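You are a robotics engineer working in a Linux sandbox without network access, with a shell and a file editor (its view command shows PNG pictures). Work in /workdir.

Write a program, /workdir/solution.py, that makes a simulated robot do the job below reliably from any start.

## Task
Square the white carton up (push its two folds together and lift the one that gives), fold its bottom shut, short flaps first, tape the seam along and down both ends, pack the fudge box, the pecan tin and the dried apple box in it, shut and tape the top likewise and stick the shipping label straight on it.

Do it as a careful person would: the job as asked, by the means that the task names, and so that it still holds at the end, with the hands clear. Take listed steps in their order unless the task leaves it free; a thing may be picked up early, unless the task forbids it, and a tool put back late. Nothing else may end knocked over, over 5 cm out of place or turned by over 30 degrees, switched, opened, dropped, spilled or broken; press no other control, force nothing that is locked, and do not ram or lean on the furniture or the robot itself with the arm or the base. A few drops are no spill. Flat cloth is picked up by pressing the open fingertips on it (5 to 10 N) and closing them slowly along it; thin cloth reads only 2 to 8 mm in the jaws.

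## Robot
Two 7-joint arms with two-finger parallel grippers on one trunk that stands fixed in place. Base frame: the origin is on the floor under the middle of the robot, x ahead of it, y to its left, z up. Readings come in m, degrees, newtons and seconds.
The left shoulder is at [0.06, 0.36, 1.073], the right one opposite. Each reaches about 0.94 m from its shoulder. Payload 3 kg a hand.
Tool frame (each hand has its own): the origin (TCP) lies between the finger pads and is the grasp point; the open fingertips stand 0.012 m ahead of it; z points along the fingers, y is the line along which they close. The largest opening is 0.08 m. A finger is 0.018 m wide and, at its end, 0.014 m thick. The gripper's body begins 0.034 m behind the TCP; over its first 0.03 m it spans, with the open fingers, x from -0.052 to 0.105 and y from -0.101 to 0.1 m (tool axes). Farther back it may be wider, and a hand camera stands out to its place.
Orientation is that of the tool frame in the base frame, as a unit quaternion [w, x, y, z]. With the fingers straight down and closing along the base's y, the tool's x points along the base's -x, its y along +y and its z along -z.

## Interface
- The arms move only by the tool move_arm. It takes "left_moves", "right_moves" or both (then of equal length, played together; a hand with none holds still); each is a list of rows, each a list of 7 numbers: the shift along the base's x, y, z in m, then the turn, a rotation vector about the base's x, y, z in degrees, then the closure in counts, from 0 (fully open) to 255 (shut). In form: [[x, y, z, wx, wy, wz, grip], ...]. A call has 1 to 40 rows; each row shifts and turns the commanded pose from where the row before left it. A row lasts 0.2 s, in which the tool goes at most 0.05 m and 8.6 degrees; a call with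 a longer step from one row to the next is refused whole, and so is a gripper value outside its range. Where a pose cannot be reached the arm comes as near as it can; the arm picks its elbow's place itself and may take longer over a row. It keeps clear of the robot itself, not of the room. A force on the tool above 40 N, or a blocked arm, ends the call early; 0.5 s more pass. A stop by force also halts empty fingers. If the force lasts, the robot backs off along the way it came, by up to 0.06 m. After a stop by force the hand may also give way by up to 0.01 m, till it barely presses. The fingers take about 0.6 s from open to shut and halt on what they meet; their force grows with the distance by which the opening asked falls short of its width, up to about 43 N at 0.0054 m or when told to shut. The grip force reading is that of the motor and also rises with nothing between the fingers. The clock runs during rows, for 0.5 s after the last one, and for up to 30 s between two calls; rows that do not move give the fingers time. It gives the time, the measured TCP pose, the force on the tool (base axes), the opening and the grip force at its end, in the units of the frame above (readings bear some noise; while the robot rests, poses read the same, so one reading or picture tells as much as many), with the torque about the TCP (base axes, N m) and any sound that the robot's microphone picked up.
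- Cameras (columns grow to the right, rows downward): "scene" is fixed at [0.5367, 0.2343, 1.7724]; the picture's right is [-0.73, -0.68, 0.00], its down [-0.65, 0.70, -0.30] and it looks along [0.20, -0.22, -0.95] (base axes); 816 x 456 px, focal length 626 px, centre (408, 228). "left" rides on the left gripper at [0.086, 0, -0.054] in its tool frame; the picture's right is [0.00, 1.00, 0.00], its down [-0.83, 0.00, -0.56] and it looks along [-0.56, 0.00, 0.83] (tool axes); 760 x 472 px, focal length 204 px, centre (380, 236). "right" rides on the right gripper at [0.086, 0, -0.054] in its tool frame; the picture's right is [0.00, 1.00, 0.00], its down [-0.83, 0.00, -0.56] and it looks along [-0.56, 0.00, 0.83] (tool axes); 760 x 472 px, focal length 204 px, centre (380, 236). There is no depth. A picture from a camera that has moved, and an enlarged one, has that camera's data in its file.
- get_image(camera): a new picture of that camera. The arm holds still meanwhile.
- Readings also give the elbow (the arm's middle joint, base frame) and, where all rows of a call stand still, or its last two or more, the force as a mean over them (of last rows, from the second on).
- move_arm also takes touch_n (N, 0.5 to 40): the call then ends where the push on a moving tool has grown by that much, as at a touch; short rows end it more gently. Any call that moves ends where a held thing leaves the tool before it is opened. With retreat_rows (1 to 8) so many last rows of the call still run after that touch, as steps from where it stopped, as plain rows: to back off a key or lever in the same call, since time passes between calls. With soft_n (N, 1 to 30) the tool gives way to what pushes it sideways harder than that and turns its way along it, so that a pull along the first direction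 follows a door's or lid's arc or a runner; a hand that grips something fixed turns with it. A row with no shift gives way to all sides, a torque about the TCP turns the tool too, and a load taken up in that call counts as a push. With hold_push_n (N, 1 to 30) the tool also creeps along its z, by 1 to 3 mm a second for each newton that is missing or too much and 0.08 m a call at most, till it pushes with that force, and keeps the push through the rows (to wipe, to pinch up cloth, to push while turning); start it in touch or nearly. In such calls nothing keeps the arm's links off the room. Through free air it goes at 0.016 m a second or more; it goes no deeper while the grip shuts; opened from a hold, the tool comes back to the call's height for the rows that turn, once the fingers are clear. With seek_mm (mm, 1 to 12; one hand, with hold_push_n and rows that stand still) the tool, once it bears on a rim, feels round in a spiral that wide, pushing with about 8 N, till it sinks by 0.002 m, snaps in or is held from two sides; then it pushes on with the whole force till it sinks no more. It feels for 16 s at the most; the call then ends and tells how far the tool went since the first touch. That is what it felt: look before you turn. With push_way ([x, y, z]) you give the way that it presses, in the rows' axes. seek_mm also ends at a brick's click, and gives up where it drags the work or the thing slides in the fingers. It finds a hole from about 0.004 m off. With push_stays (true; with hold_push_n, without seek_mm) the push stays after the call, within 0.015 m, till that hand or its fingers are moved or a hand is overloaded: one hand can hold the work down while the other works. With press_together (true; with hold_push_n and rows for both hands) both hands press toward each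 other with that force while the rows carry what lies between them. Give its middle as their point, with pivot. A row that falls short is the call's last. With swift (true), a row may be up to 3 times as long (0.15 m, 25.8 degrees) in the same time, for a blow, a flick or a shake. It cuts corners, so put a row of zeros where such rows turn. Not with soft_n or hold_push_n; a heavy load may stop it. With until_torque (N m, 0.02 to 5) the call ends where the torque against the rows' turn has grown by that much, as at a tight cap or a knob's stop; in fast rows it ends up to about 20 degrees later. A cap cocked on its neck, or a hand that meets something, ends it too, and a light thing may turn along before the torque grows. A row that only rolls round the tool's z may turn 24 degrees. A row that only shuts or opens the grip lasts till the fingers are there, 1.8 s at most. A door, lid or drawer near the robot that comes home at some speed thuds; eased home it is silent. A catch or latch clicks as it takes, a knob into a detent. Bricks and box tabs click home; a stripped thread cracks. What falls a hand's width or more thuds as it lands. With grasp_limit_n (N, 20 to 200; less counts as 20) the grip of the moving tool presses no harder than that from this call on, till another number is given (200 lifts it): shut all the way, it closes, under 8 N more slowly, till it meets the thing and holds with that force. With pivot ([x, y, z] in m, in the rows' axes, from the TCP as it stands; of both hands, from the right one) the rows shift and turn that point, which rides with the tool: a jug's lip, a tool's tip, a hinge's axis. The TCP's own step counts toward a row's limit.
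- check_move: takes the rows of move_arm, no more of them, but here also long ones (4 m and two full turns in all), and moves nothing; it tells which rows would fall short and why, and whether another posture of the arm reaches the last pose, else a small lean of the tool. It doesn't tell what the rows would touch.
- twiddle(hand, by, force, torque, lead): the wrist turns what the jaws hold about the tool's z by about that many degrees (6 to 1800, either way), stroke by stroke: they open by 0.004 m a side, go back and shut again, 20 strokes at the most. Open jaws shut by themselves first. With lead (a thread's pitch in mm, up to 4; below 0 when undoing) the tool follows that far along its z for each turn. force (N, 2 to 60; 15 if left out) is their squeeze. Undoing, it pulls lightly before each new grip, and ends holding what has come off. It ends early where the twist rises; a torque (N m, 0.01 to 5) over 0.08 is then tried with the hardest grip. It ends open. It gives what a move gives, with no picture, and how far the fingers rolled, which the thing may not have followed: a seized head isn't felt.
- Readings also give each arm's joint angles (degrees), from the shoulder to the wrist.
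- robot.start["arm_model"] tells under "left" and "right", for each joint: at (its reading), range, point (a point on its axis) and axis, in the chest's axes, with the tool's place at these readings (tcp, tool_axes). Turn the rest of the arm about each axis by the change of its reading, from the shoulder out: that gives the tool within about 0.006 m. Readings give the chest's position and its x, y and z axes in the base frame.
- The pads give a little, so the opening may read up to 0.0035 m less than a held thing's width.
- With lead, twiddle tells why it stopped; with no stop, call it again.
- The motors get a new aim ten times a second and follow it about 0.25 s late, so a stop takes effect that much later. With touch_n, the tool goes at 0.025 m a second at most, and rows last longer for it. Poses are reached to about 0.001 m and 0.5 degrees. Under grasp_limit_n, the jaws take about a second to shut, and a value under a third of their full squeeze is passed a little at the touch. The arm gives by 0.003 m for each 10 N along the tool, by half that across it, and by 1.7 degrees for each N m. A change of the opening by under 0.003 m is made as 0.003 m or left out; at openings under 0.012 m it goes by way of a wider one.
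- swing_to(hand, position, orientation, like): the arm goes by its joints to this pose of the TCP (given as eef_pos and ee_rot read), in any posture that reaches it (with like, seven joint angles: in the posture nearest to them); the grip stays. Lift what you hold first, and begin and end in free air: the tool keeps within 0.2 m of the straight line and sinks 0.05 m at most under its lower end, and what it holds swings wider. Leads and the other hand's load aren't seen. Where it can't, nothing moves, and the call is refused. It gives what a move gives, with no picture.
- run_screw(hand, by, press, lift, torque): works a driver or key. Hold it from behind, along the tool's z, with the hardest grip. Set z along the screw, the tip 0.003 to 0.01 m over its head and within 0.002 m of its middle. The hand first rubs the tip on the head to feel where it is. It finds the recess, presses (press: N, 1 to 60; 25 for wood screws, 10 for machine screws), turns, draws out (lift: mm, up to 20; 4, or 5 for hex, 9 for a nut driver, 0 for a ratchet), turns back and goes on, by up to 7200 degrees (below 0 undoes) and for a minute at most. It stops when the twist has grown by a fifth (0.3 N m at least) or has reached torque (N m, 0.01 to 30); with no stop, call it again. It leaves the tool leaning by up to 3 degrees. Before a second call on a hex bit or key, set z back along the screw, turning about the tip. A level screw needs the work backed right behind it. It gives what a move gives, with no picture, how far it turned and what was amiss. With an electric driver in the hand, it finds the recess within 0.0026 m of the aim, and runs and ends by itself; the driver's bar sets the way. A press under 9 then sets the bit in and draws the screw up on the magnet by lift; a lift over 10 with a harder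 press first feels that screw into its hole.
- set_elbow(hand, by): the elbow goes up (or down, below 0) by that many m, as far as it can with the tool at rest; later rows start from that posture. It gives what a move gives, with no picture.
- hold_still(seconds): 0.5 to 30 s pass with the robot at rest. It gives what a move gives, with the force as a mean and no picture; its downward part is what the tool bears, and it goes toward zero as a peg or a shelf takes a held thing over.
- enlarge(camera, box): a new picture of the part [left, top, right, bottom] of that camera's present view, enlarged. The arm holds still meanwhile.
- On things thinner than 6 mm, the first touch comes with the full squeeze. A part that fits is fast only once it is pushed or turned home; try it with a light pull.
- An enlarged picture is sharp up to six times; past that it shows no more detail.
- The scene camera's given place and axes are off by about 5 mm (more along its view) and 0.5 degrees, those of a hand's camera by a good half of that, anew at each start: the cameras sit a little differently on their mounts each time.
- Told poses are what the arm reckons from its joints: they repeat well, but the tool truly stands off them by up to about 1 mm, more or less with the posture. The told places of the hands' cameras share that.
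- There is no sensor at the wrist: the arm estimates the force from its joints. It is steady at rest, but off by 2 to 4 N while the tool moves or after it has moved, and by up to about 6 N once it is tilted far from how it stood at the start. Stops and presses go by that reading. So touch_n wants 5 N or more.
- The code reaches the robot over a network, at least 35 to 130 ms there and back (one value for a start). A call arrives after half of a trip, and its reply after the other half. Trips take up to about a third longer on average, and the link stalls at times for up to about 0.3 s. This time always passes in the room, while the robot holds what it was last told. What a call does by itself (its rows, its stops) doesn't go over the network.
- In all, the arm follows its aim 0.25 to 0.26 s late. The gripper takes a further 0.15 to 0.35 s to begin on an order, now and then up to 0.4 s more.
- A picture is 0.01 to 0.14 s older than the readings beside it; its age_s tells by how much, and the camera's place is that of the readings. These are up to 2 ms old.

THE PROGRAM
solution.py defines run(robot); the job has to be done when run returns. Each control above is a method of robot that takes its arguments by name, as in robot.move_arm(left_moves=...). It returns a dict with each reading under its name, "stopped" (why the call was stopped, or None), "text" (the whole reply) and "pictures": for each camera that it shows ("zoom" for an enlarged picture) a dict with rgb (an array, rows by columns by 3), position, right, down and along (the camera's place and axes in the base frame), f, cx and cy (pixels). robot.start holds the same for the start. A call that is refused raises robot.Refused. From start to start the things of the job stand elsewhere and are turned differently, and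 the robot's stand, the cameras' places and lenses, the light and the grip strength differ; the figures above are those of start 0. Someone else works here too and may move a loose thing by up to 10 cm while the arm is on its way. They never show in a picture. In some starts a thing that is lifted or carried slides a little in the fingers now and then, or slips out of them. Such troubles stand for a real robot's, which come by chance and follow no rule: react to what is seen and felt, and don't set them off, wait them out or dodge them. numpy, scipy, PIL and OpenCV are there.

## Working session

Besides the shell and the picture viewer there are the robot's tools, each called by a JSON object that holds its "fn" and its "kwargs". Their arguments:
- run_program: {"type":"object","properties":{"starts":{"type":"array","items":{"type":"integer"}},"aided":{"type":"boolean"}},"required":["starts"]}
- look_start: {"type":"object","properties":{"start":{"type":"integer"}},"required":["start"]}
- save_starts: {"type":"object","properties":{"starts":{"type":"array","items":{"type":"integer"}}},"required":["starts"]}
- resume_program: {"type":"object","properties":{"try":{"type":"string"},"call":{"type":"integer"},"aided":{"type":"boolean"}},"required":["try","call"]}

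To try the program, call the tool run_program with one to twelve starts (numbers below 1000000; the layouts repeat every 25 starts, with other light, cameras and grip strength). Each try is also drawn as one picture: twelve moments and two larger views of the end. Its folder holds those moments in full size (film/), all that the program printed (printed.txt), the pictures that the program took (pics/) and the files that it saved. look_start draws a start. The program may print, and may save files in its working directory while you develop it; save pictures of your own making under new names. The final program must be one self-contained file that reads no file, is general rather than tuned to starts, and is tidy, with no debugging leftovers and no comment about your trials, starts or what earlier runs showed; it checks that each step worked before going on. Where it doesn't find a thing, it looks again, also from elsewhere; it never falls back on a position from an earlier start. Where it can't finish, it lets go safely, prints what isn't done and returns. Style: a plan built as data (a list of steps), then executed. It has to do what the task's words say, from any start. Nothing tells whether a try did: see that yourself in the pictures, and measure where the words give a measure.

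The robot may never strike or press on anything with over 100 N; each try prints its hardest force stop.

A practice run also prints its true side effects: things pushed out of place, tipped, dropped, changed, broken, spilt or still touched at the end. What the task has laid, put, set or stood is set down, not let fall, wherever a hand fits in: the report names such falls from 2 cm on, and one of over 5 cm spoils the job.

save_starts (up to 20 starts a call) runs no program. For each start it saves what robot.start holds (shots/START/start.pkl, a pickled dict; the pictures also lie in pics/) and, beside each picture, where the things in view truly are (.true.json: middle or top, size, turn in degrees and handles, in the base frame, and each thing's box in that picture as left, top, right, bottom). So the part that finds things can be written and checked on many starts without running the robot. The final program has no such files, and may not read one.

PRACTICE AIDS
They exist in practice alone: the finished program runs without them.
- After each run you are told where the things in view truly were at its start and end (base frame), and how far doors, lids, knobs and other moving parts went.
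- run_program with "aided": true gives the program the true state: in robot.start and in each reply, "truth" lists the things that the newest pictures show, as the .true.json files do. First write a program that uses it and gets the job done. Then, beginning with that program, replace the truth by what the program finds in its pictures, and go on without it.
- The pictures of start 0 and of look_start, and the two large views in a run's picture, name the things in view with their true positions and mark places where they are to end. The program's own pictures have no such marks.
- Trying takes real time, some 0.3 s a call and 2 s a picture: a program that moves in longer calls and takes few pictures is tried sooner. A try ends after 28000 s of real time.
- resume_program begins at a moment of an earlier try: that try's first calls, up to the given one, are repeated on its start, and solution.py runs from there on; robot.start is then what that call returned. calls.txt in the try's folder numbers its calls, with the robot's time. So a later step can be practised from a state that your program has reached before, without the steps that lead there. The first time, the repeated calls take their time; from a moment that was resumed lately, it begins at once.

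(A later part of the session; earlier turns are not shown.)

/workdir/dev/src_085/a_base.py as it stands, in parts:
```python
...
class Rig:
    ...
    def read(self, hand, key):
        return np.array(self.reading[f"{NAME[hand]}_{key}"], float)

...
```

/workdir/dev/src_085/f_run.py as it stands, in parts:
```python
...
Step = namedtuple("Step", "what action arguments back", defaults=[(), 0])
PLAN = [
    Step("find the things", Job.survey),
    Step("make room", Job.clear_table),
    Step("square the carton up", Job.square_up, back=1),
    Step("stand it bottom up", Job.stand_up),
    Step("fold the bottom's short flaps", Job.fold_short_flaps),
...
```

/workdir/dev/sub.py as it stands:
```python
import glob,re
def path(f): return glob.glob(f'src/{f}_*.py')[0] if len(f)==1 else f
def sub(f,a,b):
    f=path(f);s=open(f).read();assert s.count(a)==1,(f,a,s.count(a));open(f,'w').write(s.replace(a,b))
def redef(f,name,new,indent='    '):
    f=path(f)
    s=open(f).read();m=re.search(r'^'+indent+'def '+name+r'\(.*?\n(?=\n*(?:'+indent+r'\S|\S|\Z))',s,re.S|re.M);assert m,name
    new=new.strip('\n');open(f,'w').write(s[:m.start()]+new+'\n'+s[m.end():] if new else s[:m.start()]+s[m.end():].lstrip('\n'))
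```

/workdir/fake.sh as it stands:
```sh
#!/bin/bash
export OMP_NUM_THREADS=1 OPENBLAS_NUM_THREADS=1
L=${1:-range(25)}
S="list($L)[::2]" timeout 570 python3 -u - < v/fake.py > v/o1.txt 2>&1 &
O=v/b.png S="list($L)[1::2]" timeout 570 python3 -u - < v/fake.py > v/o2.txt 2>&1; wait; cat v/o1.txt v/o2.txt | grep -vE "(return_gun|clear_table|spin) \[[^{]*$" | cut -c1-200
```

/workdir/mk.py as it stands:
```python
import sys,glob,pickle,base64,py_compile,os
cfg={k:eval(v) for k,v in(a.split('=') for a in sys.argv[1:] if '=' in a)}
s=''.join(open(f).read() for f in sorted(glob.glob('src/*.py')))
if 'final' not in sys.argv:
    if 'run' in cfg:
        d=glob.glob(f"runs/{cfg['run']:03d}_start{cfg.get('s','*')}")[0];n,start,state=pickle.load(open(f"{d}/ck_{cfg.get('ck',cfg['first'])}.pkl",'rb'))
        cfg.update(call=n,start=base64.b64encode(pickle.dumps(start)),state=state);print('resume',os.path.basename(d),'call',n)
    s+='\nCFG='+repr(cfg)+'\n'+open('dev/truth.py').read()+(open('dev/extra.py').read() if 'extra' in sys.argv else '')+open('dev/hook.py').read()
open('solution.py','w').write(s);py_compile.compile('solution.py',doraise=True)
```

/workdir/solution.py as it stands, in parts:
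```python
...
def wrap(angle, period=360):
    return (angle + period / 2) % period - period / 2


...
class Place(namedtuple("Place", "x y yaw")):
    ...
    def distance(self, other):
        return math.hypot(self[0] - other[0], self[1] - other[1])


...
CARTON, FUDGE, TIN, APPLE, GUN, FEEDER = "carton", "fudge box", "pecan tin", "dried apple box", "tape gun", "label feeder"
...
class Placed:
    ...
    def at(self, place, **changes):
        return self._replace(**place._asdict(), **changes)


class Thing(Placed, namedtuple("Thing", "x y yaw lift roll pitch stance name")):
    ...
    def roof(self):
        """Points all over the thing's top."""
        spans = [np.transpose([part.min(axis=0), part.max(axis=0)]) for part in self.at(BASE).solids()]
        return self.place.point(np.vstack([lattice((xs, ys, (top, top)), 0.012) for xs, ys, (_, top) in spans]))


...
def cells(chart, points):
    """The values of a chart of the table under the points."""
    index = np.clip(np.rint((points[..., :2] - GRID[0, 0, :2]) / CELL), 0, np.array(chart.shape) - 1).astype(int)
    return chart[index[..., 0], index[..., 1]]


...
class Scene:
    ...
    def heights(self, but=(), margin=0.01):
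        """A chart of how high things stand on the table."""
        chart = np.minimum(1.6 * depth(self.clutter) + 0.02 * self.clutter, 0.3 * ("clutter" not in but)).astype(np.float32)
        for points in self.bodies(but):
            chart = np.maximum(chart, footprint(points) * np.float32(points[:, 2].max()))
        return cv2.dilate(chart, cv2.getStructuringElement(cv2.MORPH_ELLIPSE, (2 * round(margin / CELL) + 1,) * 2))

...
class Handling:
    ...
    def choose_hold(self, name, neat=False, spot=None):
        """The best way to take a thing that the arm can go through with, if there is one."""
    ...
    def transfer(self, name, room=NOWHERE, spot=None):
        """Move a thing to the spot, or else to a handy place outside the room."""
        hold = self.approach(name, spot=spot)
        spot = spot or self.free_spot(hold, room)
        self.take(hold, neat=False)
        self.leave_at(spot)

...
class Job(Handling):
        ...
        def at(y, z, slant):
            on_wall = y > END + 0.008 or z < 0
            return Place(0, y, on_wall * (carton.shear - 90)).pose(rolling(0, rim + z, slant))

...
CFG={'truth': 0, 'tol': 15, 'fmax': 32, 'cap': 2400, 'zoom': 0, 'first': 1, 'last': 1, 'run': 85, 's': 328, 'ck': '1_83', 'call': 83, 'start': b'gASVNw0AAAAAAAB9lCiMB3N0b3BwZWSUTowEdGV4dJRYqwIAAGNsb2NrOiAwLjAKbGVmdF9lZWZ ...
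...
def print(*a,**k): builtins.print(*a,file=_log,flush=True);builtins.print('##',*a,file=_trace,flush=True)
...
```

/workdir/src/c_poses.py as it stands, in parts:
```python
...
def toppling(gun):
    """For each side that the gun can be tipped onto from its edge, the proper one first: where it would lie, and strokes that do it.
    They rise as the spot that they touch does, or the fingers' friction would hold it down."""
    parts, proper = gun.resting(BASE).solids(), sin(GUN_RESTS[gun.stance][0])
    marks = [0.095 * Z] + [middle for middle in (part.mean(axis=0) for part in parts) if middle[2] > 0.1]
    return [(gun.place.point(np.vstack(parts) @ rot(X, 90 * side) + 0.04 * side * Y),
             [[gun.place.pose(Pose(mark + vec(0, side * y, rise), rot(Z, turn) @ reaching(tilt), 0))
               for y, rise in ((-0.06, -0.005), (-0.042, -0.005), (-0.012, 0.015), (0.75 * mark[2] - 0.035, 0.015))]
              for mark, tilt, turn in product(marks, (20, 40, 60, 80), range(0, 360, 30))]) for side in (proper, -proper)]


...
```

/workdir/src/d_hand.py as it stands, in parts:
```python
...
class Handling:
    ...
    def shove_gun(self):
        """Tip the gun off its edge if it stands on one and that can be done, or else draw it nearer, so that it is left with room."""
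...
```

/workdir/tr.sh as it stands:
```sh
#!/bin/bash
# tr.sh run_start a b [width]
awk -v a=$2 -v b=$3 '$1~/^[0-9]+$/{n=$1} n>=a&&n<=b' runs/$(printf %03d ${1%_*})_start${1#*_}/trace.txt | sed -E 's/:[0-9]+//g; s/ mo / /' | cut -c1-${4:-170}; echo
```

{"fn": "resume_program", "kwargs": {"try": "085_start328", "call": 83, "aided": true}}

```text
start 328: the program ran to its end; ended at 218 s after 30 calls; force stops 1, the hardest at 48 N; side effects: none; picture: runs/087_start328/film.png
truly, at the start (base frame, m): fudge box middle [0.703, -0.184, 0.758], turned -90.0 degrees; white carton inside top [0.608, 0.314, 0.818], turned -81.0 degrees; pecan tin middle [0.62, -0.035, 0.771], turned -77.0 degrees; dried apple box middle [0.596, -0.154, 0.76], turned 66.0 degrees; shipping label middle [0.79, -0.132, 0.815], turned -90.0 degrees; label feeder middle [0.816, -0.132, 0.777], turned -90.0 degrees; white carton left bottom flap middle [0.563, 0.342, 0.748], turned to 0.0 degrees (shut 90.0, open 0.0); white carton front bottom flap middle [0.565, 0.307, 0.742], turned to 0.0 degrees (shut 90.0, open 0.0); white carton left wall middle [0.647, 0.355, 0.748], turned to 2.0 degrees (shut 90.0, open 0.0); white carton left top flap middle [0.731, 0.368, 0.748], turned to 0.0 degrees (shut 90.0, open 0.0); white carton front top flap middle [0.74, 0.334, 0.742], turned to 0.0 degrees (shut 90.0, open 0.0); white carton back bottom flap middle [0.587, 0.159, 0.751], turned to 0.0 degrees (shut 90.0, open 0.0); white carton back wall middle [0.675, 0.172, 0.751], turned to 178.0 degrees (shut 90.0, open 0.0); white carton right bottom flap middle [0.596, 0.125, 0.744], turned to -0.0 degrees (shut 90.0, open 0.0); white carton right wall middle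 [0.68, 0.137, 0.744], turned to 2.0 degrees (shut 90.0, open 0.0); white carton right top flap middle [0.764, 0.15, 0.744], turned to -0.0 degrees (shut 90.0, open 0.0)
truly, at the end (base frame, m): fudge box middle [0.641, 0.51, 0.766], turned 21.0 degrees; white carton inside top [0.608, 0.314, 0.818], turned -81.0 degrees; pecan tin middle [0.603, -0.371, 0.771], turned -76.0 degrees; dried apple box middle [0.722, -0.331, 0.76], turned 66.0 degrees; shipping label middle [0.79, -0.132, 0.815], turned -90.0 degrees; white carton left top flap middle [0.731, 0.368, 0.748], turned to 0.0 degrees (shut 90.0, open 0.0); white carton left wall middle [0.647, 0.355, 0.748], turned to 2.0 degrees (shut 90.0, open 0.0); white carton front top flap middle [0.74, 0.334, 0.742], turned to 0.0 degrees (shut 90.0, open 0.0); white carton left bottom flap middle [0.563, 0.342, 0.748], turned to 0.0 degrees (shut 90.0, open 0.0); white carton front bottom flap middle [0.565, 0.307, 0.742], turned to 0.0 degrees (shut 90.0, open 0.0); white carton back top flap middle [0.763, 0.185, 0.751], turned to 0.0 degrees (shut 90.0, open 0.0); white carton back wall middle [0.675, 0.172, 0.751], turned to 178.0 degrees (shut 90.0, open 0.0); leaflet middle [0.983, 0.249, 0.873], turned -78.0 degrees; white carton back bottom flap middle [0.587, 0.159, 0.751], turned to 0.0 degrees (shut 90.0, open 0.0); label feeder middle [0.816, -0.132, 0.777], turned -90.0 degrees; blue tape gun middle [0.762, 0.655, 0.769], turned -20.0 degrees
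truly, parts that move: white carton left bottom flap turns from 90 (shut) to 0 (open) degrees: 0 at the start, 0 to 0 on the way, 0 at the end; white carton front bottom flap turns from 90 (shut) to 0 (open) degrees: 0 at the start, 0 to 0 on the way, 0 at the end; white carton left wall turns from 90 (shut) to 0 (open) degrees: 2 at the start, 2 to 2 on the way, 2 at the end; white carton left top flap turns from 90 (shut) to 0 (open) degrees: 0 at the start, 0 to 0 on the way, 0 at the end; white carton front top flap turns from 90 (shut) to 0 (open) degrees: 0 at the start, 0 to 0 on the way, 0 at the end; white carton back bottom flap turns from 90 (shut) to 0 (open) degrees: 0 at the start, 0 to 0 on the way, 0 at the end; white carton back wall turns from 90 (shut) to 0 (open) degrees: 178 at the start, 178 to 178 on the way, 178 at the end; white carton right bottom flap turns from 90 (shut) to 0 (open) degrees: -0 at the start, -0 to -0 on the way, -0 at the end
```

```bash
cd /workdir && cut -c1-170 runs/087_start328/log.txt; ./tr.sh 87_328 84 100 150; cat > /tmp/e.py <<'EOF'
exec(open('dev/sub.py').read())
sub('c','((-0.06, -0.005), (-0.042, -0.005), (-0.012, 0.015), (0.75 * mark[2] - 0.035, 0.015))','((-0.06, 0), (-0.042, 0), (-0.012, 0.018), (0.75 * mark[2] - 0.035, 0.015))')
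EOF
python3 /tmp/e.py
cat > dev/extra.py <<'EOF'
def first(job):
    job.shove_gun()
PLAN[CFG['first']]=Step('ready gun',first)
EOF
python3 mk.py extra truth=0 tol=15 fmax=32 cap=2400 zoom=0 first=6 last=6 run=85 s=337 ck="'6_142'"
```

```text
1 lay flat @83 0s
    see 89 fudge box [0 -0 -44] BAD [0. 0. 0. 2.] LOST? c[ 0.634 -0.218  0.79 ] size[0.1   0.052 0.036]
    carton 104 [0.663 0.246 8.608] [2 0 0 0 5] lying err [-3 0 -1 1 2 0 1 0] [0.92 0.   0.02] 
    see 110 fudge box [-1 0 -1]  [0. 0. 0. 1.] LOST? c[0.641 0.51  0.766] size[0.1   0.052 0.036]
    carton 113 [0.661 0.246 8.25 ] [3 2 0 1 5] [0.92 0.   0.02]
The carton is packed, taped and labelled.
end @113 218s 295MB
84 163s travel<make_way |r p[509 -400 419] w80.0 F[-0 0 0] q[-61 -19 37 123 41 90 57] 
85 164s sw travel<approach |l p[697 374 299] w80.0 F[0 -4 1] q[-60 47 58 92 26 78 69] 
86 166s sw travel<approach |l p[696 375 300] w80.0 F[1 -4 1] q[-71 74 84 93 -9 74 90] 
87 174s travel<approach |l p[620 -217 280] w80.0 F[2 -1 2] q[16 45 46 90 -120 57 -68] 
88 176s travel<approach |l p[620 -217 175] w80.0 F[1 -3 2] q[20 54 42 88 -129 59 -59] 
##     see 89 fudge box [0 -0 -44] BAD [0. 0. 0. 2.] LOST? c[ 0.634 -0.218  0.79 ] size[0.1   0.052 0.036]
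90 179s approach<lay_flat |l p[598 -212 84] w80.0 F[-0 -2 2] q[24 62 38 88 -134 63 -51] 
92 181s take<lay_flat |l p[621 -216 65] w80.0 F[1 -2 2] q[25 66 36 81 -135 60 -52] 
93 185s take<lay_flat |l p[621 -216 65] w34.8 F[1 -2 2] q[25 66 36 81 -136 60 -52] 
94 186s take<lay_flat |l p[621 -215 85] w34.8 F[-0 -3 -0] q[23 64 38 83 -135 61 -54] 
95 192s carry<set_down |l p[655 515 86] w34.8 F[-1 -1 -0] q[-54 55 49 91 -37 74 -153] 
96 194s lower<set_down |l p[655 515 42] w34.8 F[0 -2 -1] q[-52 59 46 90 -39 71 -153] 
97 196s set_down<leave_at |l p[655 515 43] w79.8 F[0 -1 0] q[-52 59 46 90 -39 71 -153] 
98 197s set_down<leave_at |l p[655 515 150] w79.8 F[0 -1 3] q[-56 49 53 91 -33 79 -154] 
99 204s travel<go_home |l p[699 376 299] w79.8 F[-0 -2 1] q[-42 36 32 89 42 86 60] 
100 205s travel<go_home |l p[699 376 299] w79.8 F[-1 -2 2] q[-42 36 32 89 42 86 60] 

resume 085_start337 call 142
```

{"fn": "resume_program", "kwargs": {"try": "085_start337", "call": 142, "aided": true}}

```text
start 337: the program ran to its end; ended at 369 s after 16 calls; force stops 0; side effects: none; picture: runs/088_start337/film.png
truly, at the start (base frame, m): fudge box middle [0.677, -0.237, 0.758], turned 3.0 degrees; white carton inside top [0.643, 0.178, 0.818], turned -89.0 degrees; pecan tin middle [0.507, -0.434, 0.771], turned -43.0 degrees; dried apple box middle [0.642, -0.367, 0.76], turned -29.0 degrees; shipping label middle [0.803, -0.216, 0.815], turned -115.0 degrees; white carton left bottom flap middle [0.602, 0.213, 0.748], turned to 0.0 degrees (shut 90.0, open 0.0); white carton front bottom flap middle [0.599, 0.177, 0.742], turned to 0.0 degrees (shut 90.0, open 0.0); white carton back bottom flap middle [0.601, 0.027, 0.751], turned to 0.0 degrees (shut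 90.0, open 0.0); white carton left wall middle [0.687, 0.214, 0.748], turned to 2.0 degrees (shut 90.0, open 0.0); white carton right bottom flap middle [0.606, -0.008, 0.744], turned to -0.0 degrees (shut 90.0, open 0.0); white carton back wall middle [0.69, 0.029, 0.751], turned to 178.0 degrees (shut 90.0, open 0.0); white carton right wall middle [0.691, -0.006, 0.744], turned to 2.0 degrees (shut 90.0, open 0.0); white carton left top flap middle [0.772, 0.216, 0.748], turned to 0.0 degrees (shut 90.0, open 0.0); white carton front top flap middle [0.776, 0.18, 0.742], turned to 0.0 degrees (shut 90.0, open 0.0); white carton back top flap middle [0.779, 0.031, 0.751], turned to 0.0 degrees (shut 90.0, open 0.0); label feeder middle [0.826, -0.227, 0.777], turned -115.0 degrees
truly, at the end (base frame, m): white carton middle [0.585, 0.069, 0.866], turned -88.0 degrees; fudge box middle [0.677, -0.237, 0.758], turned 3.0 degrees; white carton inside top [0.662, 0.072, 0.911], turned -88.0 degrees; pecan tin middle [0.507, -0.434, 0.771], turned -43.0 degrees; dried apple box middle [0.642, -0.367, 0.76], turned -29.0 degrees; shipping label middle [0.803, -0.216, 0.815], turned -115.0 degrees; white carton right bottom flap middle [0.666, -0.005, 0.913], turned to 90.0 degrees (shut 90.0, open 0.0); white carton left bottom flap middle [0.657, 0.142, 0.913], turned to 90.0 degrees (shut 90.0, open 0.0); white carton right wall middle [0.667, -0.043, 0.866], turned to 87.4 degrees (shut 90.0, open 0.0); white carton left wall middle [0.657, 0.18, 0.866], turned to 87.4 degrees (shut 90.0, open 0.0); white carton front bottom flap middle [0.623, 0.07, 0.917], turned to 90.3 degrees (shut 90.0, open 0.0); white carton back bottom flap middle [0.701, 0.067, 0.917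], turned to 90.3 degrees (shut 90.0, open 0.0); white carton right top flap middle [0.666, -0.043, 0.782], turned to 0.1 degrees (shut 90.0, open 0.0); white carton left top flap middle [0.657, 0.18, 0.782], turned to -0.1 degrees (shut 90.0, open 0.0); white carton back wall middle [0.739, 0.069, 0.866], turned to 92.6 degrees (shut 90.0, open 0.0); blue tape gun middle [0.862, 0.465, 0.769], turned -178.0 degrees
truly, parts that move: white carton left bottom flap turns from 90 (shut) to 0 (open) degrees: 0 at the start, 0 to 90 on the way, 90 at the end; white carton front bottom flap turns from 90 (shut) to 0 (open) degrees: 0 at the start, 0 to 90.3 on the way, 90.3 at the end; white carton back bottom flap turns from 90 (shut) to 0 (open) degrees: 0 at the start, 0 to 90.3 on the way, 90.3 at the end; white carton left wall turns from 90 (shut) to 0 (open) degrees: 2 at the start, 2 to 87.4 on the way, 87.4 at the end; white carton right bottom flap turns from 90 (shut) to 0 (open) degrees: -0 at the start, -0 to 90 on the way, 90 at the end; white carton back wall turns from 90 (shut) to 0 (open) degrees: 178 at the start, 92.6 to 178 on the way, 92.6 at the end; white carton right wall turns from 90 (shut) to 0 (open) degrees: 2 at the start, 2 to 87.4 on the way, 87.4 at the end; white carton left top flap turns from 90 (shut) to 0 (open) degrees: 0 at the start, -0.1 to 0 on the way, -0.1 at the end
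```

```bash
cd /workdir && cut -c1-170 runs/088_start337/log.txt; grep "shove_gun:" runs/088_start337/trace.txt | cut -c1-150
```

```text
6 ready gun @142 0s
    carton 149 [0.662 0.069 2.568] [87 90 90 90 90]  err [1 0 -0 -0 -2 0 0 0] [0.8  0.   0.04] 
    see 155 tape gun [3 -2 0]  [0. 0. 0. 0.] MOVED [-56 129] -29 LOST? c[0.862 0.465 0.769] size[0.307 0.125 0.058]
    carton 158 [0.662 0.069 2.568] [87 90 90 90 90]  err [2 0 -0 -0 -3 -0 0 0] [0.79 0.01 0.01] 
The carton is packed, taped and labelled.
end @158 368s 305MB
143 316s mo travel:1264<shove_gun:1611 |l p[919 275 135] w0.0 F[2 0 1] q[-2 70 17 44 -22 49 -165] 
144 322s mo shove_gun:1613 |l p[869 357 109] w0.0 F[1 2 2] q[-12 56 17 73 -24 34 -166] 
```

```bash
cd /workdir && rm -rf dev/src_088 && cp -r src dev/src_088 && sed -n 1,379p src/e_job.py; sed -n '/def lay_label/,$p' src/e_job.py; cat src/f_run.py
```

```text
# ---------------------------------------------------------------- the job

class Job(Handling):
    """The steps of the job. Each raises Trouble unless it has worked, and can then be begun again."""

    def survey(self):
        scene = self.scene
        for views in self.lookouts():
            scene.chart_table(views)
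            if not scene.carton:
                scene.seek_flat_carton(views)
            missing = [name for name in KINDS if name not in scene.things and not scene.seek(name, views)]
            if scene.carton and not missing:
                scene.chart_clutter(views)
                self.station = self.choose_station()
                return
        raise Trouble("not found: " + ", ".join(missing or [CARTON]))

    def choose_station(self):
        """The place to work on the carton: well on the table, clear of fixed things and within reach."""
        scene = self.scene
        middle = GRID[(GRID[..., 0] > 0.54) & (GRID[..., 0] < 0.82) & (abs(GRID[..., 1] - 0.15) < 0.25)][::3]
        inland, offside = depth(scene.table), depth(~scene.table)
        fixed, fringe = (scene.heights([*LOOSE, CARTON], margin) for margin in (0.01, 0.025))
        loose = [scene.heights_of(name) for name in LOOSE]
        needed = ceiling(np.vstack([scene.things[GUN].roof(), hand_points(scene.things[GUN].pose(GUN_GRASP)),
                                    hand_points(scene.things[FEEDER].pose(peeling(-0.02, 0.007, 0.024)))]))
        farthest, choices = pinching(LEFT, scene.carton._replace(shear=90, rim=ON_BOTTOM), -35, 0, 72), []
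        for spots, yaw in product(np.array_split(middle, 30), range(-10, 6, 5)):
            stretch = np.linalg.norm(spots[:, :2] - self.rig.arms[RIGHT].shoulder[:2], axis=1)
            room, lid = (spots[:, None] + points @ rot(Z, yaw).T for points in (WORK_ROOM, LID))
            feet = spots[:, None] + block((-0.095, 0.095), (-END, END), [0]) @ rot(Z, yaw).T
            cost = 60 * np.maximum(0, stretch - 0.79) + 15 * abs(spots[:, 0] - 0.67) + 10 * abs(spots[:, 1] - 0.13) + 0.03 * abs(yaw)
            cost += 500 * np.maximum(0, 0.015 - self.rig.arms[LEFT].slack(farthest.turned(rot(Z, yaw)).moved(spots)))
            cost += 500 * cells(offside, feet).max(axis=1)
            cost += 20 * np.maximum(0, 0.16 - cells(inland, spots + rot(Z, yaw) @ UNDER_GUN))
            cost += (3 * (cells(fixed, room) > room[..., 2]) + 0.15 * (cells(fringe, room) > room[..., 2])).sum(axis=1)
            cost += sum((cells(chart, room) > room[..., 2]).any(axis=1) for chart in loose) + 4 * pokes(lid, needed)
            choices.append((cost.min(), Place(*spots[cost.argmin(), :2], yaw)))
        return min(choices)[1]

    # -------- squaring and turning the carton

    def squaring_place(self):
        """The best place to square the carton at, and the room that it takes there and on the way there."""
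        scene, start = self.scene, self.scene.carton.place
        stages = [squaring(2, 0, 0.022), squaring(40, 0.14), squaring(90, 0.14)]
        sheet = lattice(((-0.127, 0.127), (-FOLD, FOLD), (0, 0)), 0.015)
        needs = [sheet] + [hand_points(pose) for stage in stages for pose in stage.values()]
        if start.yaw < -90:
            needs += [sheet @ rot(Z, turn) for turn in range(15, 180, 15)]
        needs = np.vstack(needs)
        needs = needs[needs[:, 2] < 0.08]
        charts = [(40, scene.heights(but=[*LOOSE, CARTON]))] + [(2, scene.heights_of(name)) for name in LOOSE]
        offside = depth(depth(scene.table) < 0.03)

        def room(place):
            way = [start.toward(place._replace(yaw=start.yaw), part).point(sheet) for part in (0.5, 1)]
            return np.vstack([place.point(needs), *way])

        def cost(place):
            points = room(place)
            slack = min(self.rig.arms[side].slack(place.pose(stage[side])) for stage in stages for side in HANDS)
            cramp = self.rig.arms[LEFT].slack(place.shifted(0, -0.06).pose(lifting(ON_FLAPS, 0, 0).backed(0.05))) - 0.43
            hits = [weight * min(1, (cells(chart, points) > points[:, 2]).sum() / weight) for weight, chart in charts]
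            return (sum(hits) + 300 * max(0, 0.015 - slack) + 15 * max(0, 0.68 - place.x) + (place != start) + 5 * place.distance(start)
                    + 200 * max(0, cramp) + 300 * cells(offside, place.point(block([-0.05], (-0.18, FOLD), [0]))).max())

        shifts = [(x, y) for x in sweep(-0.1, 0.1, 0.02) for y in sweep(-0.1, 0.14, 0.02)]
        yaws = {wrap(start.yaw, 180), self.station.yaw}
        best = min([start] + [Place(start.x + x, start.y + y, yaw) for x, y in shifts for yaw in yaws],
                   key=lambda place: cost(place) + 100 * (place.yaw < -90))
        return best, room(best)

    def drag(self, goal):
        """Press on the flat carton and slide it to the goal."""
        rig, carton = self.rig, self.scene.carton
        start = carton.place
        path = [start.pose(DRAGGING)] + [goal._replace(yaw=yaw).pose(DRAGGING) for yaw in sweep(start.yaw, goal.yaw, 4)]
        self.outcomes = [carton.at(start.toward(goal, part)) for part in (0.4, 0.7, 1)]
        self.travel(BASE, {LEFT: path[0].moved(0.025 * Z)}, 0.14, {LEFT: path})
        rig.move(start, {LEFT: [DRAGGING]}, 0.004)
        rig.move(BASE, {LEFT: path}, 0.01)
        rig.shift(LEFT, 0.03 * Z, 0.01)
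        self.observe(*self.outcomes[1:])

    def clear_table(self):
        """Move aside what would be in the way of the work, and the carton to where both its folds are free."""
        self.go_home(*HANDS)
        for _ in range(4):
            goal, room = self.squaring_place()
            for name in (TIN, APPLE, FUDGE, GUN):
                self.make_handy(name, np.vstack([room, self.station.point(WORK_ROOM)]))
            carton = self.scene.carton
            if (goal.distance(carton) < 0.01 and abs(goal.yaw - carton.yaw) < 4) or carton.shear > 15:
                return
            self.drag(goal)
        raise Trouble("the carton does not slide to where there is room")

    def square_up(self):
        """Push the folds together, lift the right one, and fold a short flap in to keep the carton square."""
        rig, carton = self.rig, self.scene.carton
        if carton.shear > SQUARE:
            return
        shear = carton.shear if carton.shear > 15 else 2
        place = carton.place.shifted(0, WIDTH / 2 * (cos(shear) - 1))
        slide = float(np.clip(WIDTH / 2 - place.local(self.station.point((0, 0, 0)))[1], 0.08, 0.14))
        squared, ready = place.shifted(0, WIDTH / 2 - slide), squaring(shear, 0, 0.022)
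        stages = both(lambda side: [squaring(angle, slide)[side] for angle in [shear, *RISE[RISE[:, 0] > shear + 3, 0]]])
        reach_in = [tip_at(vec(0, 0.14, 0.06), lean(LEFT, 60), PAD, 0.03), locking(0, 0.03), locking(0, 0.004)]
        fold_in = [locking(angle) for angle in sweep(0, 110, 5)]
        then = {**stages, LEFT: stages[LEFT] + [pose.moved((WIDTH / 2 - slide) * Y) for pose in reach_in + fold_in]}
        self.outcomes = [carton.at(squared, shear=angle) for angle in (40, 85)]
        self.travel(place, both(lambda side: ready[side].moved(0.02 * Z)), 0.14, then, direct=True)
        rig.move(place, both(lambda side: [ready[side]]), 0.005)
        rig.move(place, both(lambda side: stages[side][:3]), 0.003)
        rig.move(place, both(lambda side: stages[side][2:]), 0.007, 3.5)
        rig.grip([RIGHT], 0.07)
        rig.shift(RIGHT, -0.009 * Z, 0.002)
        rig.move(squared, {LEFT: reach_in}, 0.02)
        rig.move(squared, {LEFT: fold_in}, 0.007)
        rig.move(squared, {LEFT: [locking(angle) for angle in sweep(105, 30, 15)] + [locking(30, 0.04)]}, 0.02)
        rig.move(squared, {RIGHT: [tip_at(vec(0, -0.125, 0.175), lean(RIGHT, 20), PAD, 0.07)]}, 0.01)
        if self.observe(carton.at(squared, shear=85, left=50)).shear < SQUARE:
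            raise Trouble("the carton has not stayed square")

    def stand_up(self):
        """Take the carton by a long flap and stand it at the station, mouth up."""
        rig, carton = self.rig, self.scene.carton
        if not carton.lying:
            return
        rim, place = carton.rim, carton.place
        ready = place.pose(lifting(rim, 0, 0.05))
        path = [place.toward(self.station, angle / 90).pose(lifting(rim, angle, 0, 0.004 + 0.004 * sin(2 * angle))) for angle in sweep(0, 90, 5)]
        self.outcomes = [carton.at(place.toward(self.station, part), lying=part < 0.5) for part in (0.4, 0.6, 1)]
        self.travel(BASE, {LEFT: ready.backed(0.05)}, 0.24, {LEFT: path}, direct=True)
        rig.move(BASE, {LEFT: [ready]}, 0.02)
        self.pinch(LEFT)
        rig.move(BASE, {LEFT: path}, 0.02, 6)
        rig.grip([LEFT], 0.03)
        rig.move(BASE, {LEFT: [rig.aim[LEFT].backed(0.06)]})
        if self.observe(*self.outcomes[::2]).lying:
            raise Trouble("the carton has not stood up")

    def lay_down(self):
        """Clasp the carton between both hands and lay it on its side, its open end toward the left shoulder."""
        rig, scene = self.rig, self.scene
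        if scene.carton.lying:
            return
        ready, chart = both(lambda side: clasping(side, 0, -0.012)), scene.heights(but=[CARTON], margin=0.025)
        if not all(clears(scene.carton.place.pose(pose), chart) for pose in ready.values()):
            self.slide(self.station)
        place, goal = scene.carton.place, self.station._replace(yaw=min(self.station.yaw, -2))
        self.outcomes = [Carton(*goal, 180 - scene.carton.shear, 0, 0, 0, 0, ON_BOTTOM, True)]
        rig.fly(place, both(lambda side: [clasping(side, 0, -0.02, 0.05), ready[side]]))
        rig.move(place, both(lambda side: [clasping(side, 0, 0.007)]), 0.004)
        rig.move(BASE, both(lambda side: [place.toward(goal, angle / 90).pose(clasping(side, angle, 0.007, 0.008))
                                          for angle in sweep(0, 90, 6)]), 0.014, 6.5)
        rig.move(goal, both(lambda side: [clasping(side, 90, 0.007, 0.001), clasping(side, 90, -0.003, 0.001)]), 0.004)
        rig.move(goal, both(lambda side: [clasping(side, 90, -0.02), clasping(side, 90, -0.03, 0.1)]), 0.03)
        if not self.observe().lying:
            raise Trouble("the carton has not turned over")

    def spin(self):
        """Turn the shut carton by quarter turns till its taped end has come to the right."""
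        rig, scene = self.rig, self.scene
        for _ in range(6):
            scene.carton = scene.carton._replace(yaw=self.station.yaw + (scene.carton.yaw - self.station.yaw + 15) % 180 - 15)
            if scene.carton.yaw < self.station.yaw + 25:
                if self.taped(RIGHT):
                    return
                self.centre()
            carton, turned = scene.carton, scene.carton.yaw - self.station.yaw
            wall, half, offset = (0, SIDE, 0.085) if turned < 75 else (90, END, 0.042)
            place, at, first = carton.place._replace(yaw=self.station.yaw), partial(nudging, carton.rim, half, offset), turned - wall
            self.outcomes = [carton._replace(yaw=place.yaw + wall + angle) for angle in (45, 90)]
            rig.fly(place, {side: [at(side, first, 0.015, 0.06)] for side in HANDS})
            rig.move(place, {side: [at(side, first, 0.015)] for side in HANDS}, 0.02)
            if max(rig.give(side)[2] for side in HANDS) > 0.008:
                raise Trouble("a finger has come down on the carton")
            rig.move(place, {side: [at(side, angle) for angle in sweep(first, 90, 5)] for side in HANDS}, 0.012)
            rig.move(place, {side: [at(side, 90, 0.012), at(side, 90, 0.015, 0.06)] for side in HANDS}, 0.02)
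            self.observe(self.outcomes[1])
        raise Trouble("the carton has not turned round")

    # -------- flaps

    def fold_short_flaps(self):
        """Fold both short flaps in and leave the left hand holding them down."""
        self.centre()
        rig, carton = self.rig, self.scene.carton
        if max(carton.near, carton.far) > 25 and min(carton.left, carton.right) > 45:
            return
        place, rim = carton.place, carton.rim
        start = {LEFT: carton.left, RIGHT: carton.right}
        ready = both(lambda side: pushing_in(side, rim, start[side], 0.008 if start[side] < -20 else 0.014))
        rig.fly(place, both(lambda side: [ready[side].moved((0, side * 0.035, 0.08))]))
        rig.move(place, both(lambda side: [ready[side].moved((0, side * 0.035, 0.008)), ready[side]]), 0.03)
        together = abs(start[LEFT] - start[RIGHT]) < 30
        for sides in [HANDS] if together else [[side] for side in sorted(HANDS, key=start.get, reverse=True)]:
            count = len(sweep(start[sides[0]], 103, 8))
            rig.move(place, {side: [pushing_in(side, rim, angle) for angle in np.linspace(start[side], 103, count)]
                             + [pushing_in(side, rim, 103, -0.006)] for side in sides}, 0.008)
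        rig.move(place, {LEFT: [pushing_in(LEFT, rim, angle, 0.004) for angle in (90, 60)]
                         + [tip_at(vec(0, 0.13, rim + 0.09), lean(LEFT, 60), PAD, 0.05)]}, 0.02)
        place = self.observe(carton._replace(left=58, right=105), hands=[LEFT]).place
        rig.fly(place, {LEFT: [bridging(rim, 0.07, 0.11), bridging(rim, 0.02, 0.06)]})
        rig.move(place, {LEFT: [bridging(rim, 0.016, 0.04), bridging(rim, 0.004, 0.015), bridging(rim, 0, -0.004)]}, 0.008)
        rig.move(place, {RIGHT: [pushing_in(RIGHT, rim, 90, 0.01), tip_at(vec(-0.02, -0.15, rim + 0.045), lean(RIGHT, 70), PAD, 0.05)]}, 0.02)
        if self.observe(self.scene.carton._replace(left=90, right=90), hands=[RIGHT]).right < 68:
            raise Trouble("the short flaps are not down")
        self.scene.carton = self.scene.carton._replace(far=carton.far)

    def fold_long_flaps(self):
        """Crease both long flaps in over the short ones, which then stay under them."""
        rig, carton = self.rig, self.scene.carton
        place, rim, tilt = carton.place, carton.rim, 85

        def seize(side, angle):
            rig.fly(place, {side: [pinching(side, carton, angle, 0.05, tilt, 0.06).moved(0.04 * Z),
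                                   pinching(side, carton, angle, 0.05, tilt, 0.04)]},
                    {side: [pinching(side, carton, later, 0, tilt) for later in (angle, 40, 75)]}, direct=True)
            rig.move(place, {side: [pinching(side, carton, angle, 0.05, tilt)]}, 0.02)
            self.pinch(side)

        def bend(sides, first, last, step=5):
            rig.move(place, {side: [pinching(side, carton, angle, 0, tilt) for angle in sweep(first, last, step)] for side in sides}, 0.015)

        def release(side):
            rig.grip([side], 0.03)
            rig.move(place, {side: [pinching(side, carton, 45, 0.03, tilt, 0.045)]}, 0.02)

        seize(RIGHT, carton.near)
        bend([RIGHT], carton.near, 40)
        rig.move(BASE, {LEFT: [rig.arms[LEFT].drawn_in(rig.aim[LEFT].backed(0.11)).jaws(0.05)]}, 0.03)
        bend([RIGHT], 40, 74)
        rig.fly(place, {LEFT: [tip_at(vec(0.05, 0.17, carton.rim + 0.13), lean(LEFT, 60), PAD, 0.05)]})
        seize(LEFT, carton.far)
        bend([LEFT], carton.far, 75)
        bend(HANDS, 70, 50, 8)
        release(RIGHT)
        rig.fly(place, {RIGHT: [holding(rim, 0.1, OPEN, 0.06), holding(rim, 0.07, OPEN).moved(-0.007 * X)]})
        rig.move(place, {RIGHT: [holding(rim, 0.05, OPEN).moved(-0.007 * X), holding(rim, 0.036, OPEN)]}, 0.005)
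        release(LEFT)
        rig.move(place, {RIGHT: [holding(rim, 0.03, OPEN), holding(rim, 0.012, 0.05), holding(rim, 0, 0.03)]}, 0.004)
        rig.move(place, {RIGHT: [holding(rim, 0.08, 0.05)]}, 0.012)
        carton = self.observe(carton._replace(near=47, far=45))
        if min(carton.near, carton.far) < 30:
            raise Trouble("the long flaps have not stayed folded")

    def spread_short_flaps(self):
        """Crease the short flaps outward so that a hand fits in."""
        self.centre()
        rig, carton = self.rig, self.scene.carton
        place, rim, first = carton.place, carton.rim, min(0, -carton.left, -carton.right)
        rig.fly(place, both(lambda side: [pushing_out(side, rim, first, 0.015).moved(0.05 * Z)]))
        rig.move(place, both(lambda side: [pushing_out(side, rim, first, 0.012)]), 0.02)
        rig.move(place, both(lambda side: [pushing_out(side, rim, angle) for angle in sweep(first, 120, 6)]), 0.008)
        rig.move(place, both(lambda side: [pushing_out(side, rim, angle) for angle in sweep(105, 60, 15)]
                             + [pushing_out(side, rim, 50, 0.05)]), 0.02)
        if not self.observe(carton._replace(left=-64, right=-64)).spread:
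            raise Trouble("the short flaps have not stayed open")

    def spread_long_flaps(self):
        self.centre()
        rig, carton = self.rig, self.scene.carton
        place, start = carton.place, {LEFT: carton.far, RIGHT: carton.near}
        reachable = [angle for angle in range(-60, -35, 5) if rig.arms[LEFT].slack(place.pose(pinching(LEFT, carton, angle, 0, 72))) > 0.02]
        peak = {LEFT: min(reachable, default=-35), RIGHT: -72}

        def clear(side, angle, opening, *shifts):
            return [pinching(side, carton, angle, opening, 72, out).moved(lift * Z) for out, lift in shifts]

        bends = both(lambda side: [pinching(side, carton, angle, 0, 72)
                                   for angle in np.r_[np.linspace(start[side], peak[side], 14), peak[side] * sweep(0.85, 0.5, 0.12)]])
        rig.fly(place, both(lambda side: clear(side, start[side], 0.04, (0.04, 0.07))), bends, direct=True)
        rig.move(place, both(lambda side: clear(side, start[side], 0.04, (0.03, 0.03), (0, 0))), 0.02)
        self.pinch(*HANDS)
        rig.move(place, bends, 0.015)
        rig.grip(HANDS, 0.03)
        rig.move(place, both(lambda side: clear(side, peak[side] / 2, 0.03, (0.04, 0.01), (0.06, 0.1))), 0.02)
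        carton = self.observe(carton._replace(near=peak[RIGHT] / 2, far=peak[LEFT] / 2))
        if carton.near > -20 or carton.far > -5:
            raise Trouble("the long flaps have not stayed open")

    # -------- taping

    def taped(self, side):
        """Whether the last look showed tape on that half of the seam and down that end of the carton."""
        carton = self.scene.carton
        strips = [block((-0.01, 0.01), side * sweep(0.01, 0.1, 0.01), [carton.rim + 0.002]),
                  block((-0.008, 0, 0.008), [side * END], carton.rim - sweep(0.012, 0.036, 0.006))]
        return all(self.views[side].shows((*TAPE, RED), carton.place.point(strip)).mean() > 0.7 for strip in strips)

    def hold_shut(self):
        """Bring both long flaps down with the right hand and press the carton onto the table."""
        rig, carton = self.rig, self.scene.carton
        place, rim, ajar = carton.place, carton.rim, min(carton.near, carton.far) < 75
        rig.fly(place, {RIGHT: [holding(rim, 0.1, OPEN, 0.04), holding(rim, 0.07, OPEN)]})
        if ajar:
            rig.move(place, {RIGHT: [holding(rim, 0.03, OPEN), holding(rim, 0.012, 0.05)]}, 0.005)
            place = self.observe(carton._replace(near=78, far=78), hands=[LEFT]).place
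        rig.move(place, {RIGHT: [holding(rim, 0.01, 0.03)]}, 0.004 if ajar else 0.02)
        rig.move(place, {RIGHT: [holding(rim, -0.003, 0.03)]}, 0.003)
        if ajar and rig.give(RIGHT)[2] > 0.0085:
            raise Trouble("the long flaps have caught on each other")
        rig.shift(RIGHT, float(np.clip(rig.give(RIGHT)[2] - 0.0105, -0.01, 0.005)) * Z, 0.003)
        self.observe(self.scene.carton._replace(near=90, far=90, left=90, right=90), hands=[LEFT])

    def feel(self, place, poses, direction, force):
        """Step the gun through the poses till the push on it has grown by the force or pries the jaws; give that pose's index."""
        rig, direction, pushes, shut = self.rig, rot(Z, place.yaw) @ direction, [], self.rig.opening(LEFT)
        for index, pose in enumerate(poses):
            rig.move(place, {LEFT: [pose] * 3}, 0.003)
            pushes.append(rig.force(LEFT) @ direction)
            if pushes[-1] > np.mean(sorted(pushes)[:2]) + force or rig.opening(LEFT) > shut + 0.0006:
                return index
        return -1

    def roll_tape(self):
        """Roll tape from past the middle of the seam to its left end and, against the right hand, down the wall; then cut it."""
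        rig, carton = self.rig, self.scene.carton
        place, rim = carton.place, carton.rim

        def at(y, z, slant):
            on_wall = y > END + 0.008 or z < 0
            return Place(0, y, on_wall * (carton.shear - 90)).pose(rolling(0, rim + z, slant))

        # The more level the gun, the harder it can press on the wall without turning in the jaws.
        chart = self.scene.heights(but=[GUN, CARTON])
        level = next((slant for slant in (82, 74) if clears(place.pose(at(0.125, -0.045, slant)), chart, 0.008)), 66)
        course = [at(0.1, 0.05, 48), at(-0.008, 0.05, 50), at(-0.008, 0.028, 50), at(0.106, 0.012, 50),
                  at(0.125, -0.045, level), at(0.13, -0.045, 28), at(0.21, -0.03, 35)]
        low, raised = self.poise()
        self.carry(low)
        rig.move(BASE, {LEFT: [raised]})
        rig.limber(LEFT, [place.pose(pose) for pose in course])
        self.check_held()
        rig.move(place, {LEFT: course[:3]})
        heights = sweep(0.023, 0.003, 0.002)
        z = heights[self.feel(place, [at(-0.008, z, 50) for z in heights], Z, 6)]
        rig.move(place, {LEFT: [at(0.106, z - 0.0005, 50)]}, 0.006)
        rig.move(place, {RIGHT: [holding(rim, 0.012, 0.03), backing(carton, 0.027, 0.014), backing(carton, -0.012, 0.014), backing(carton, -0.012)]}, 0.012)
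        corner = [at(END + 0.0145 * sin(angle), z - 0.009 * (1 - cos(angle)), 50 + angle / 6) for angle in range(0, 91, 15)]
        rig.move(place, {LEFT: corner}, 0.004, 4)
        ys, z = sweep(END + 0.018, END - 0.014, 0.002), z - 0.017
        rig.move(place, {LEFT: [at(ys[0], z, slant) for slant in sweep(65, level, 6)[1:]]}, 0.012)
        y = ys[self.feel(place, [at(y, z, level) for y in ys], Y, 5.5)] - 0.0025
        rig.move(place, {LEFT: [at(y, -0.045, level)], RIGHT: [backing(carton, -0.04)]}, 0.005)
        slants = sweep(level, 28, 7)[1:]
        rig.move(place, {LEFT: [at(y + max(0, 0.02 * sin(47 - slant)), -0.045, slant) for slant in slants],
                         RIGHT: [backing(carton, np.interp(slant, (35, 55), (-0.025, -0.04))) for slant in slants]}, 0.013, 3.6)
        rig.move(place, {LEFT: [at(0.17, -0.045, 28)], RIGHT: [backing(carton, -0.025, 0.025)]}, 0.008)
        rig.move(place, {LEFT: course[-1:], RIGHT: [backing(carton, 0.06, 0.03)]})

    def tape_half(self):
        """Hold the flaps shut, tape the left half of the seam and the left end, and put the gun down."""
        self.ready_gun()
        self.centre()
        if self.taped(LEFT):
            return
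        self.hold_shut()
        self.take(self.approach(GUN, neat=True))
        self.roll_tape()
        self.set_down(self.scene.things[GUN].place)
        self.observe()
        if not self.taped(LEFT):
            raise Trouble("the tape has not stuck")

    def return_gun(self):
        gun, home = self.scene.things[GUN], self.gun_home
        vacant = not cells(self.scene.heights(but=[GUN, "clutter"], margin=0), gun.at(home).roof()).any()
        if vacant and (home.distance(gun) > 0.03 or abs(wrap(gun.yaw - home.yaw)) > 15) and self.choose_hold(GUN, spot=home):
            self.transfer(GUN, spot=home)

    # -------- packing and labelling

    def lay_label(self):
        """Peel the label off the feeder, roll it onto the lid, and pin it there while the fingers come off its glue."""
        rig, scene = self.rig, self.scene
        if self.labelled():
            return
        feeder, place, hover = scene.things[FEEDER].place, scene.carton.place, peeling(-0.04, 0.16)
        nip = [peeling(-0.018, 0.007, 0.024), peeling(0.004, 0.007, 0.024), peeling(0.006, 0.014, 0.012), peeling(0.009, 0.023)]
        lift = [peeling(x, z) for x, z in ((0.006, 0.035), (-0.006, 0.06), (-0.03, 0.1))]
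        way = [Place(*feeder.toward(place, 0.4)[:2], 40).pose(nipping(-0.04, 0.26, pitch=58)), place.pose(sticking(-0.035, 0.16))]
        roll = [sticking(y, z) for y, z in ((-0.035, 0.082), (-0.05, 0.065), (-0.06, 0.046), (-0.065, 0.028))]
        self.travel(feeder, {RIGHT: hover.jaws(OPEN)}, then={RIGHT: nip + lift})
        feeder = self.sight(FEEDER, RIGHT).place
        rig.move(feeder, {RIGHT: nip[:1]}, 0.025)
        for pose in nip[1:]:
            rig.move(feeder, {RIGHT: [pose]}, 0.005, grasp_limit_n=200)
        rig.grip([RIGHT], 0)
        rig.move(feeder, {RIGHT: lift + [hover]}, 0.012)
        if scene.look(RIGHT)[0].shows(WHITE, feeder.point(lattice(((0, 0.05), (-0.03, 0.03), LABEL[:2, 2]), 0.005))).mean() > 0.4:
            raise Trouble("the label has stayed on the feeder")
        rig.fly(BASE, {RIGHT: way}, {RIGHT: [place.pose(pose) for pose in roll]}, direct=True)
        rig.move(place, {RIGHT: roll}, 0.005)
        rig.fly(place, {LEFT: [dabbing(0.06, 0.1), dabbing(0.022, 0.02)]})
        rig.move(place, {LEFT: [dabbing(0.022, -0.002)]}, 0.003)
        rig.grip([RIGHT], 0.012)
        rig.move(place, {RIGHT: [sticking(-0.095, 0.028, 0.012)]}, 0.003)
        rig.move(place, {RIGHT: [sticking(-0.19, 0.11, 0.012)], LEFT: [dabbing(0.022, 0.03)]}, 0.03)
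        self.observe()
        if not self.labelled():
            raise Trouble("the label does not lie straight on the lid")

    def press_label(self):
        rig, place = self.rig, self.scene.carton.place
        rig.fly(place, {LEFT: [dabbing(0.06, 0.1), dabbing(0.032, 0.02)]})
        for opening, ys in ((0.04, sweep(0.032, -0.063, 0.02)), (0.012, sweep(-0.054, 0.022, 0.04))):
            rig.move(place, {LEFT: [dabbing(y, z, opening) for y in ys for z in (0.009, 0.004, 0.001, -0.002, -0.002, 0.009)]})
        rig.shift(LEFT, 0.03 * Z)
        self.observe()
        if not self.labelled():
            raise Trouble("the label has not stuck")


# A step that fails is begun again from so many steps back.
Step = namedtuple("Step", "what action arguments back", defaults=[(), 0])
PLAN = [
    Step("find the things", Job.survey),
    Step("make room", Job.clear_table),
    Step("square the carton up", Job.square_up, back=1),
    Step("stand it bottom up", Job.stand_up),
    Step("fold the bottom's short flaps", Job.fold_short_flaps),
    Step("fold the bottom's long flaps", Job.fold_long_flaps, back=1),
    Step("tape one half of the bottom", Job.tape_half),
    Step("turn the carton round", Job.spin),
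    Step("tape the other half of the bottom", Job.tape_half),
    Step("lay the carton on its side", Job.lay_down),
    Step("stand it on its bottom", Job.stand_up),
    Step("spread the top's short flaps", Job.spread_short_flaps),
    Step("spread the top's long flaps", Job.spread_long_flaps),
    *(Step(f"pack the {name}", Job.pack, (name,)) for name in PACKING_ORDER),
    Step("fold the top's short flaps", Job.fold_short_flaps),
    Step("fold the top's long flaps", Job.fold_long_flaps, back=1),
    Step("tape one half of the top", Job.tape_half),
    Step("turn the carton round again", Job.spin),
    Step("tape the other half of the top", Job.tape_half),
    Step("lay the label on the lid", Job.lay_label),
    Step("press the label down", Job.press_label),
    Step("put the tape gun back", Job.return_gun),
]
ATTEMPTS = 6


def run(robot):
    job, index, failures, upset = Job(robot), 0, Counter(), False
    while index < len(PLAN):
        step = PLAN[index]
        try:
            if upset:
                job.recover()
            step.action(job, *step.arguments)
            index, upset = index + 1, False
        except (Trouble, robot.Refused) as trouble:
            print(f"Could not {step.what}: {trouble}.")
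            job.let_go()
            failures[index] += 1
            if failures[index] == ATTEMPTS:
                print("Not done: " + "; ".join(later.what for later in PLAN[index:]) + ".")
                return
            index, upset = index - step.back, True
    print("The carton is packed, taped and labelled.")
```

```bash
cd /workdir && cat > /tmp/e.py <<'EOF'
exec(open('dev/sub.py').read())
redef('e','return_gun','''
    def return_gun(self):
        gun, home = self.scene.things[GUN], self.gun_home
        if home.distance(gun) < 0.03 and abs(wrap(gun.yaw - home.yaw)) < 15:
            return
        vacant = not cells(self.scene.heights(but=[GUN, "clutter"], margin=0), gun.at(home).roof()).any()
        if vacant and self.choose_hold(GUN, spot=home):
            self.transfer(GUN, spot=home)
        else:
            print("The tape gun can't be put back where it lay and is left on the table nearby.")
''')
EOF
python3 /tmp/e.py && python3 mk.py final && python3 v/unused.py; wc solution.py; awk 'length>150' solution.py | wc -l; ./fake.sh > /tmp/fake.out; grep -B2 "jump\|miss\|EXC" /tmp/fake.out | cut -c1-200 | head -20; df -h . | tail -1; free -m | head -2
```

```text
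2177 156 ['def footprint(points):', 'chart = np.maximum(chart, footprint(points) * np.float32(points[:, 2].max()))', 'self.table = footprint(GRID[top])', 'barred = ON_FLAPS * footprint(self.station.point(block((-0.135, 0.135), (-0.2, 0.2), [0])))', 'print("The tape gun can\'t be put back where it lay and is left on the table nearby.")', 'print(f"Could not {step.what}: {trouble}.")', 'print("Not done: " + "; ".join(later.what for later in PLAN[index:]) + ".")', 'print("The carton is packed, taped and labelled.")']
  2177  13569 114576 solution.py
1
   t 927 13 swings 1l 1r 2l 2r 6l 7r 8l 11r 14r 18l 19r 20l
24 station [0.66 0.14 0.  ] D 0.781
   20 tape_half  {'jumpl': [56.025, '[14 6 -11 130 162 21 -133]', 'roll_tape:31<tape_half:8']}
/dev/vda        252G   18G   64G  22% /
               total        used        free      shared  buff/cache   available
Mem:            3984         366        3476          13         405        3618
```

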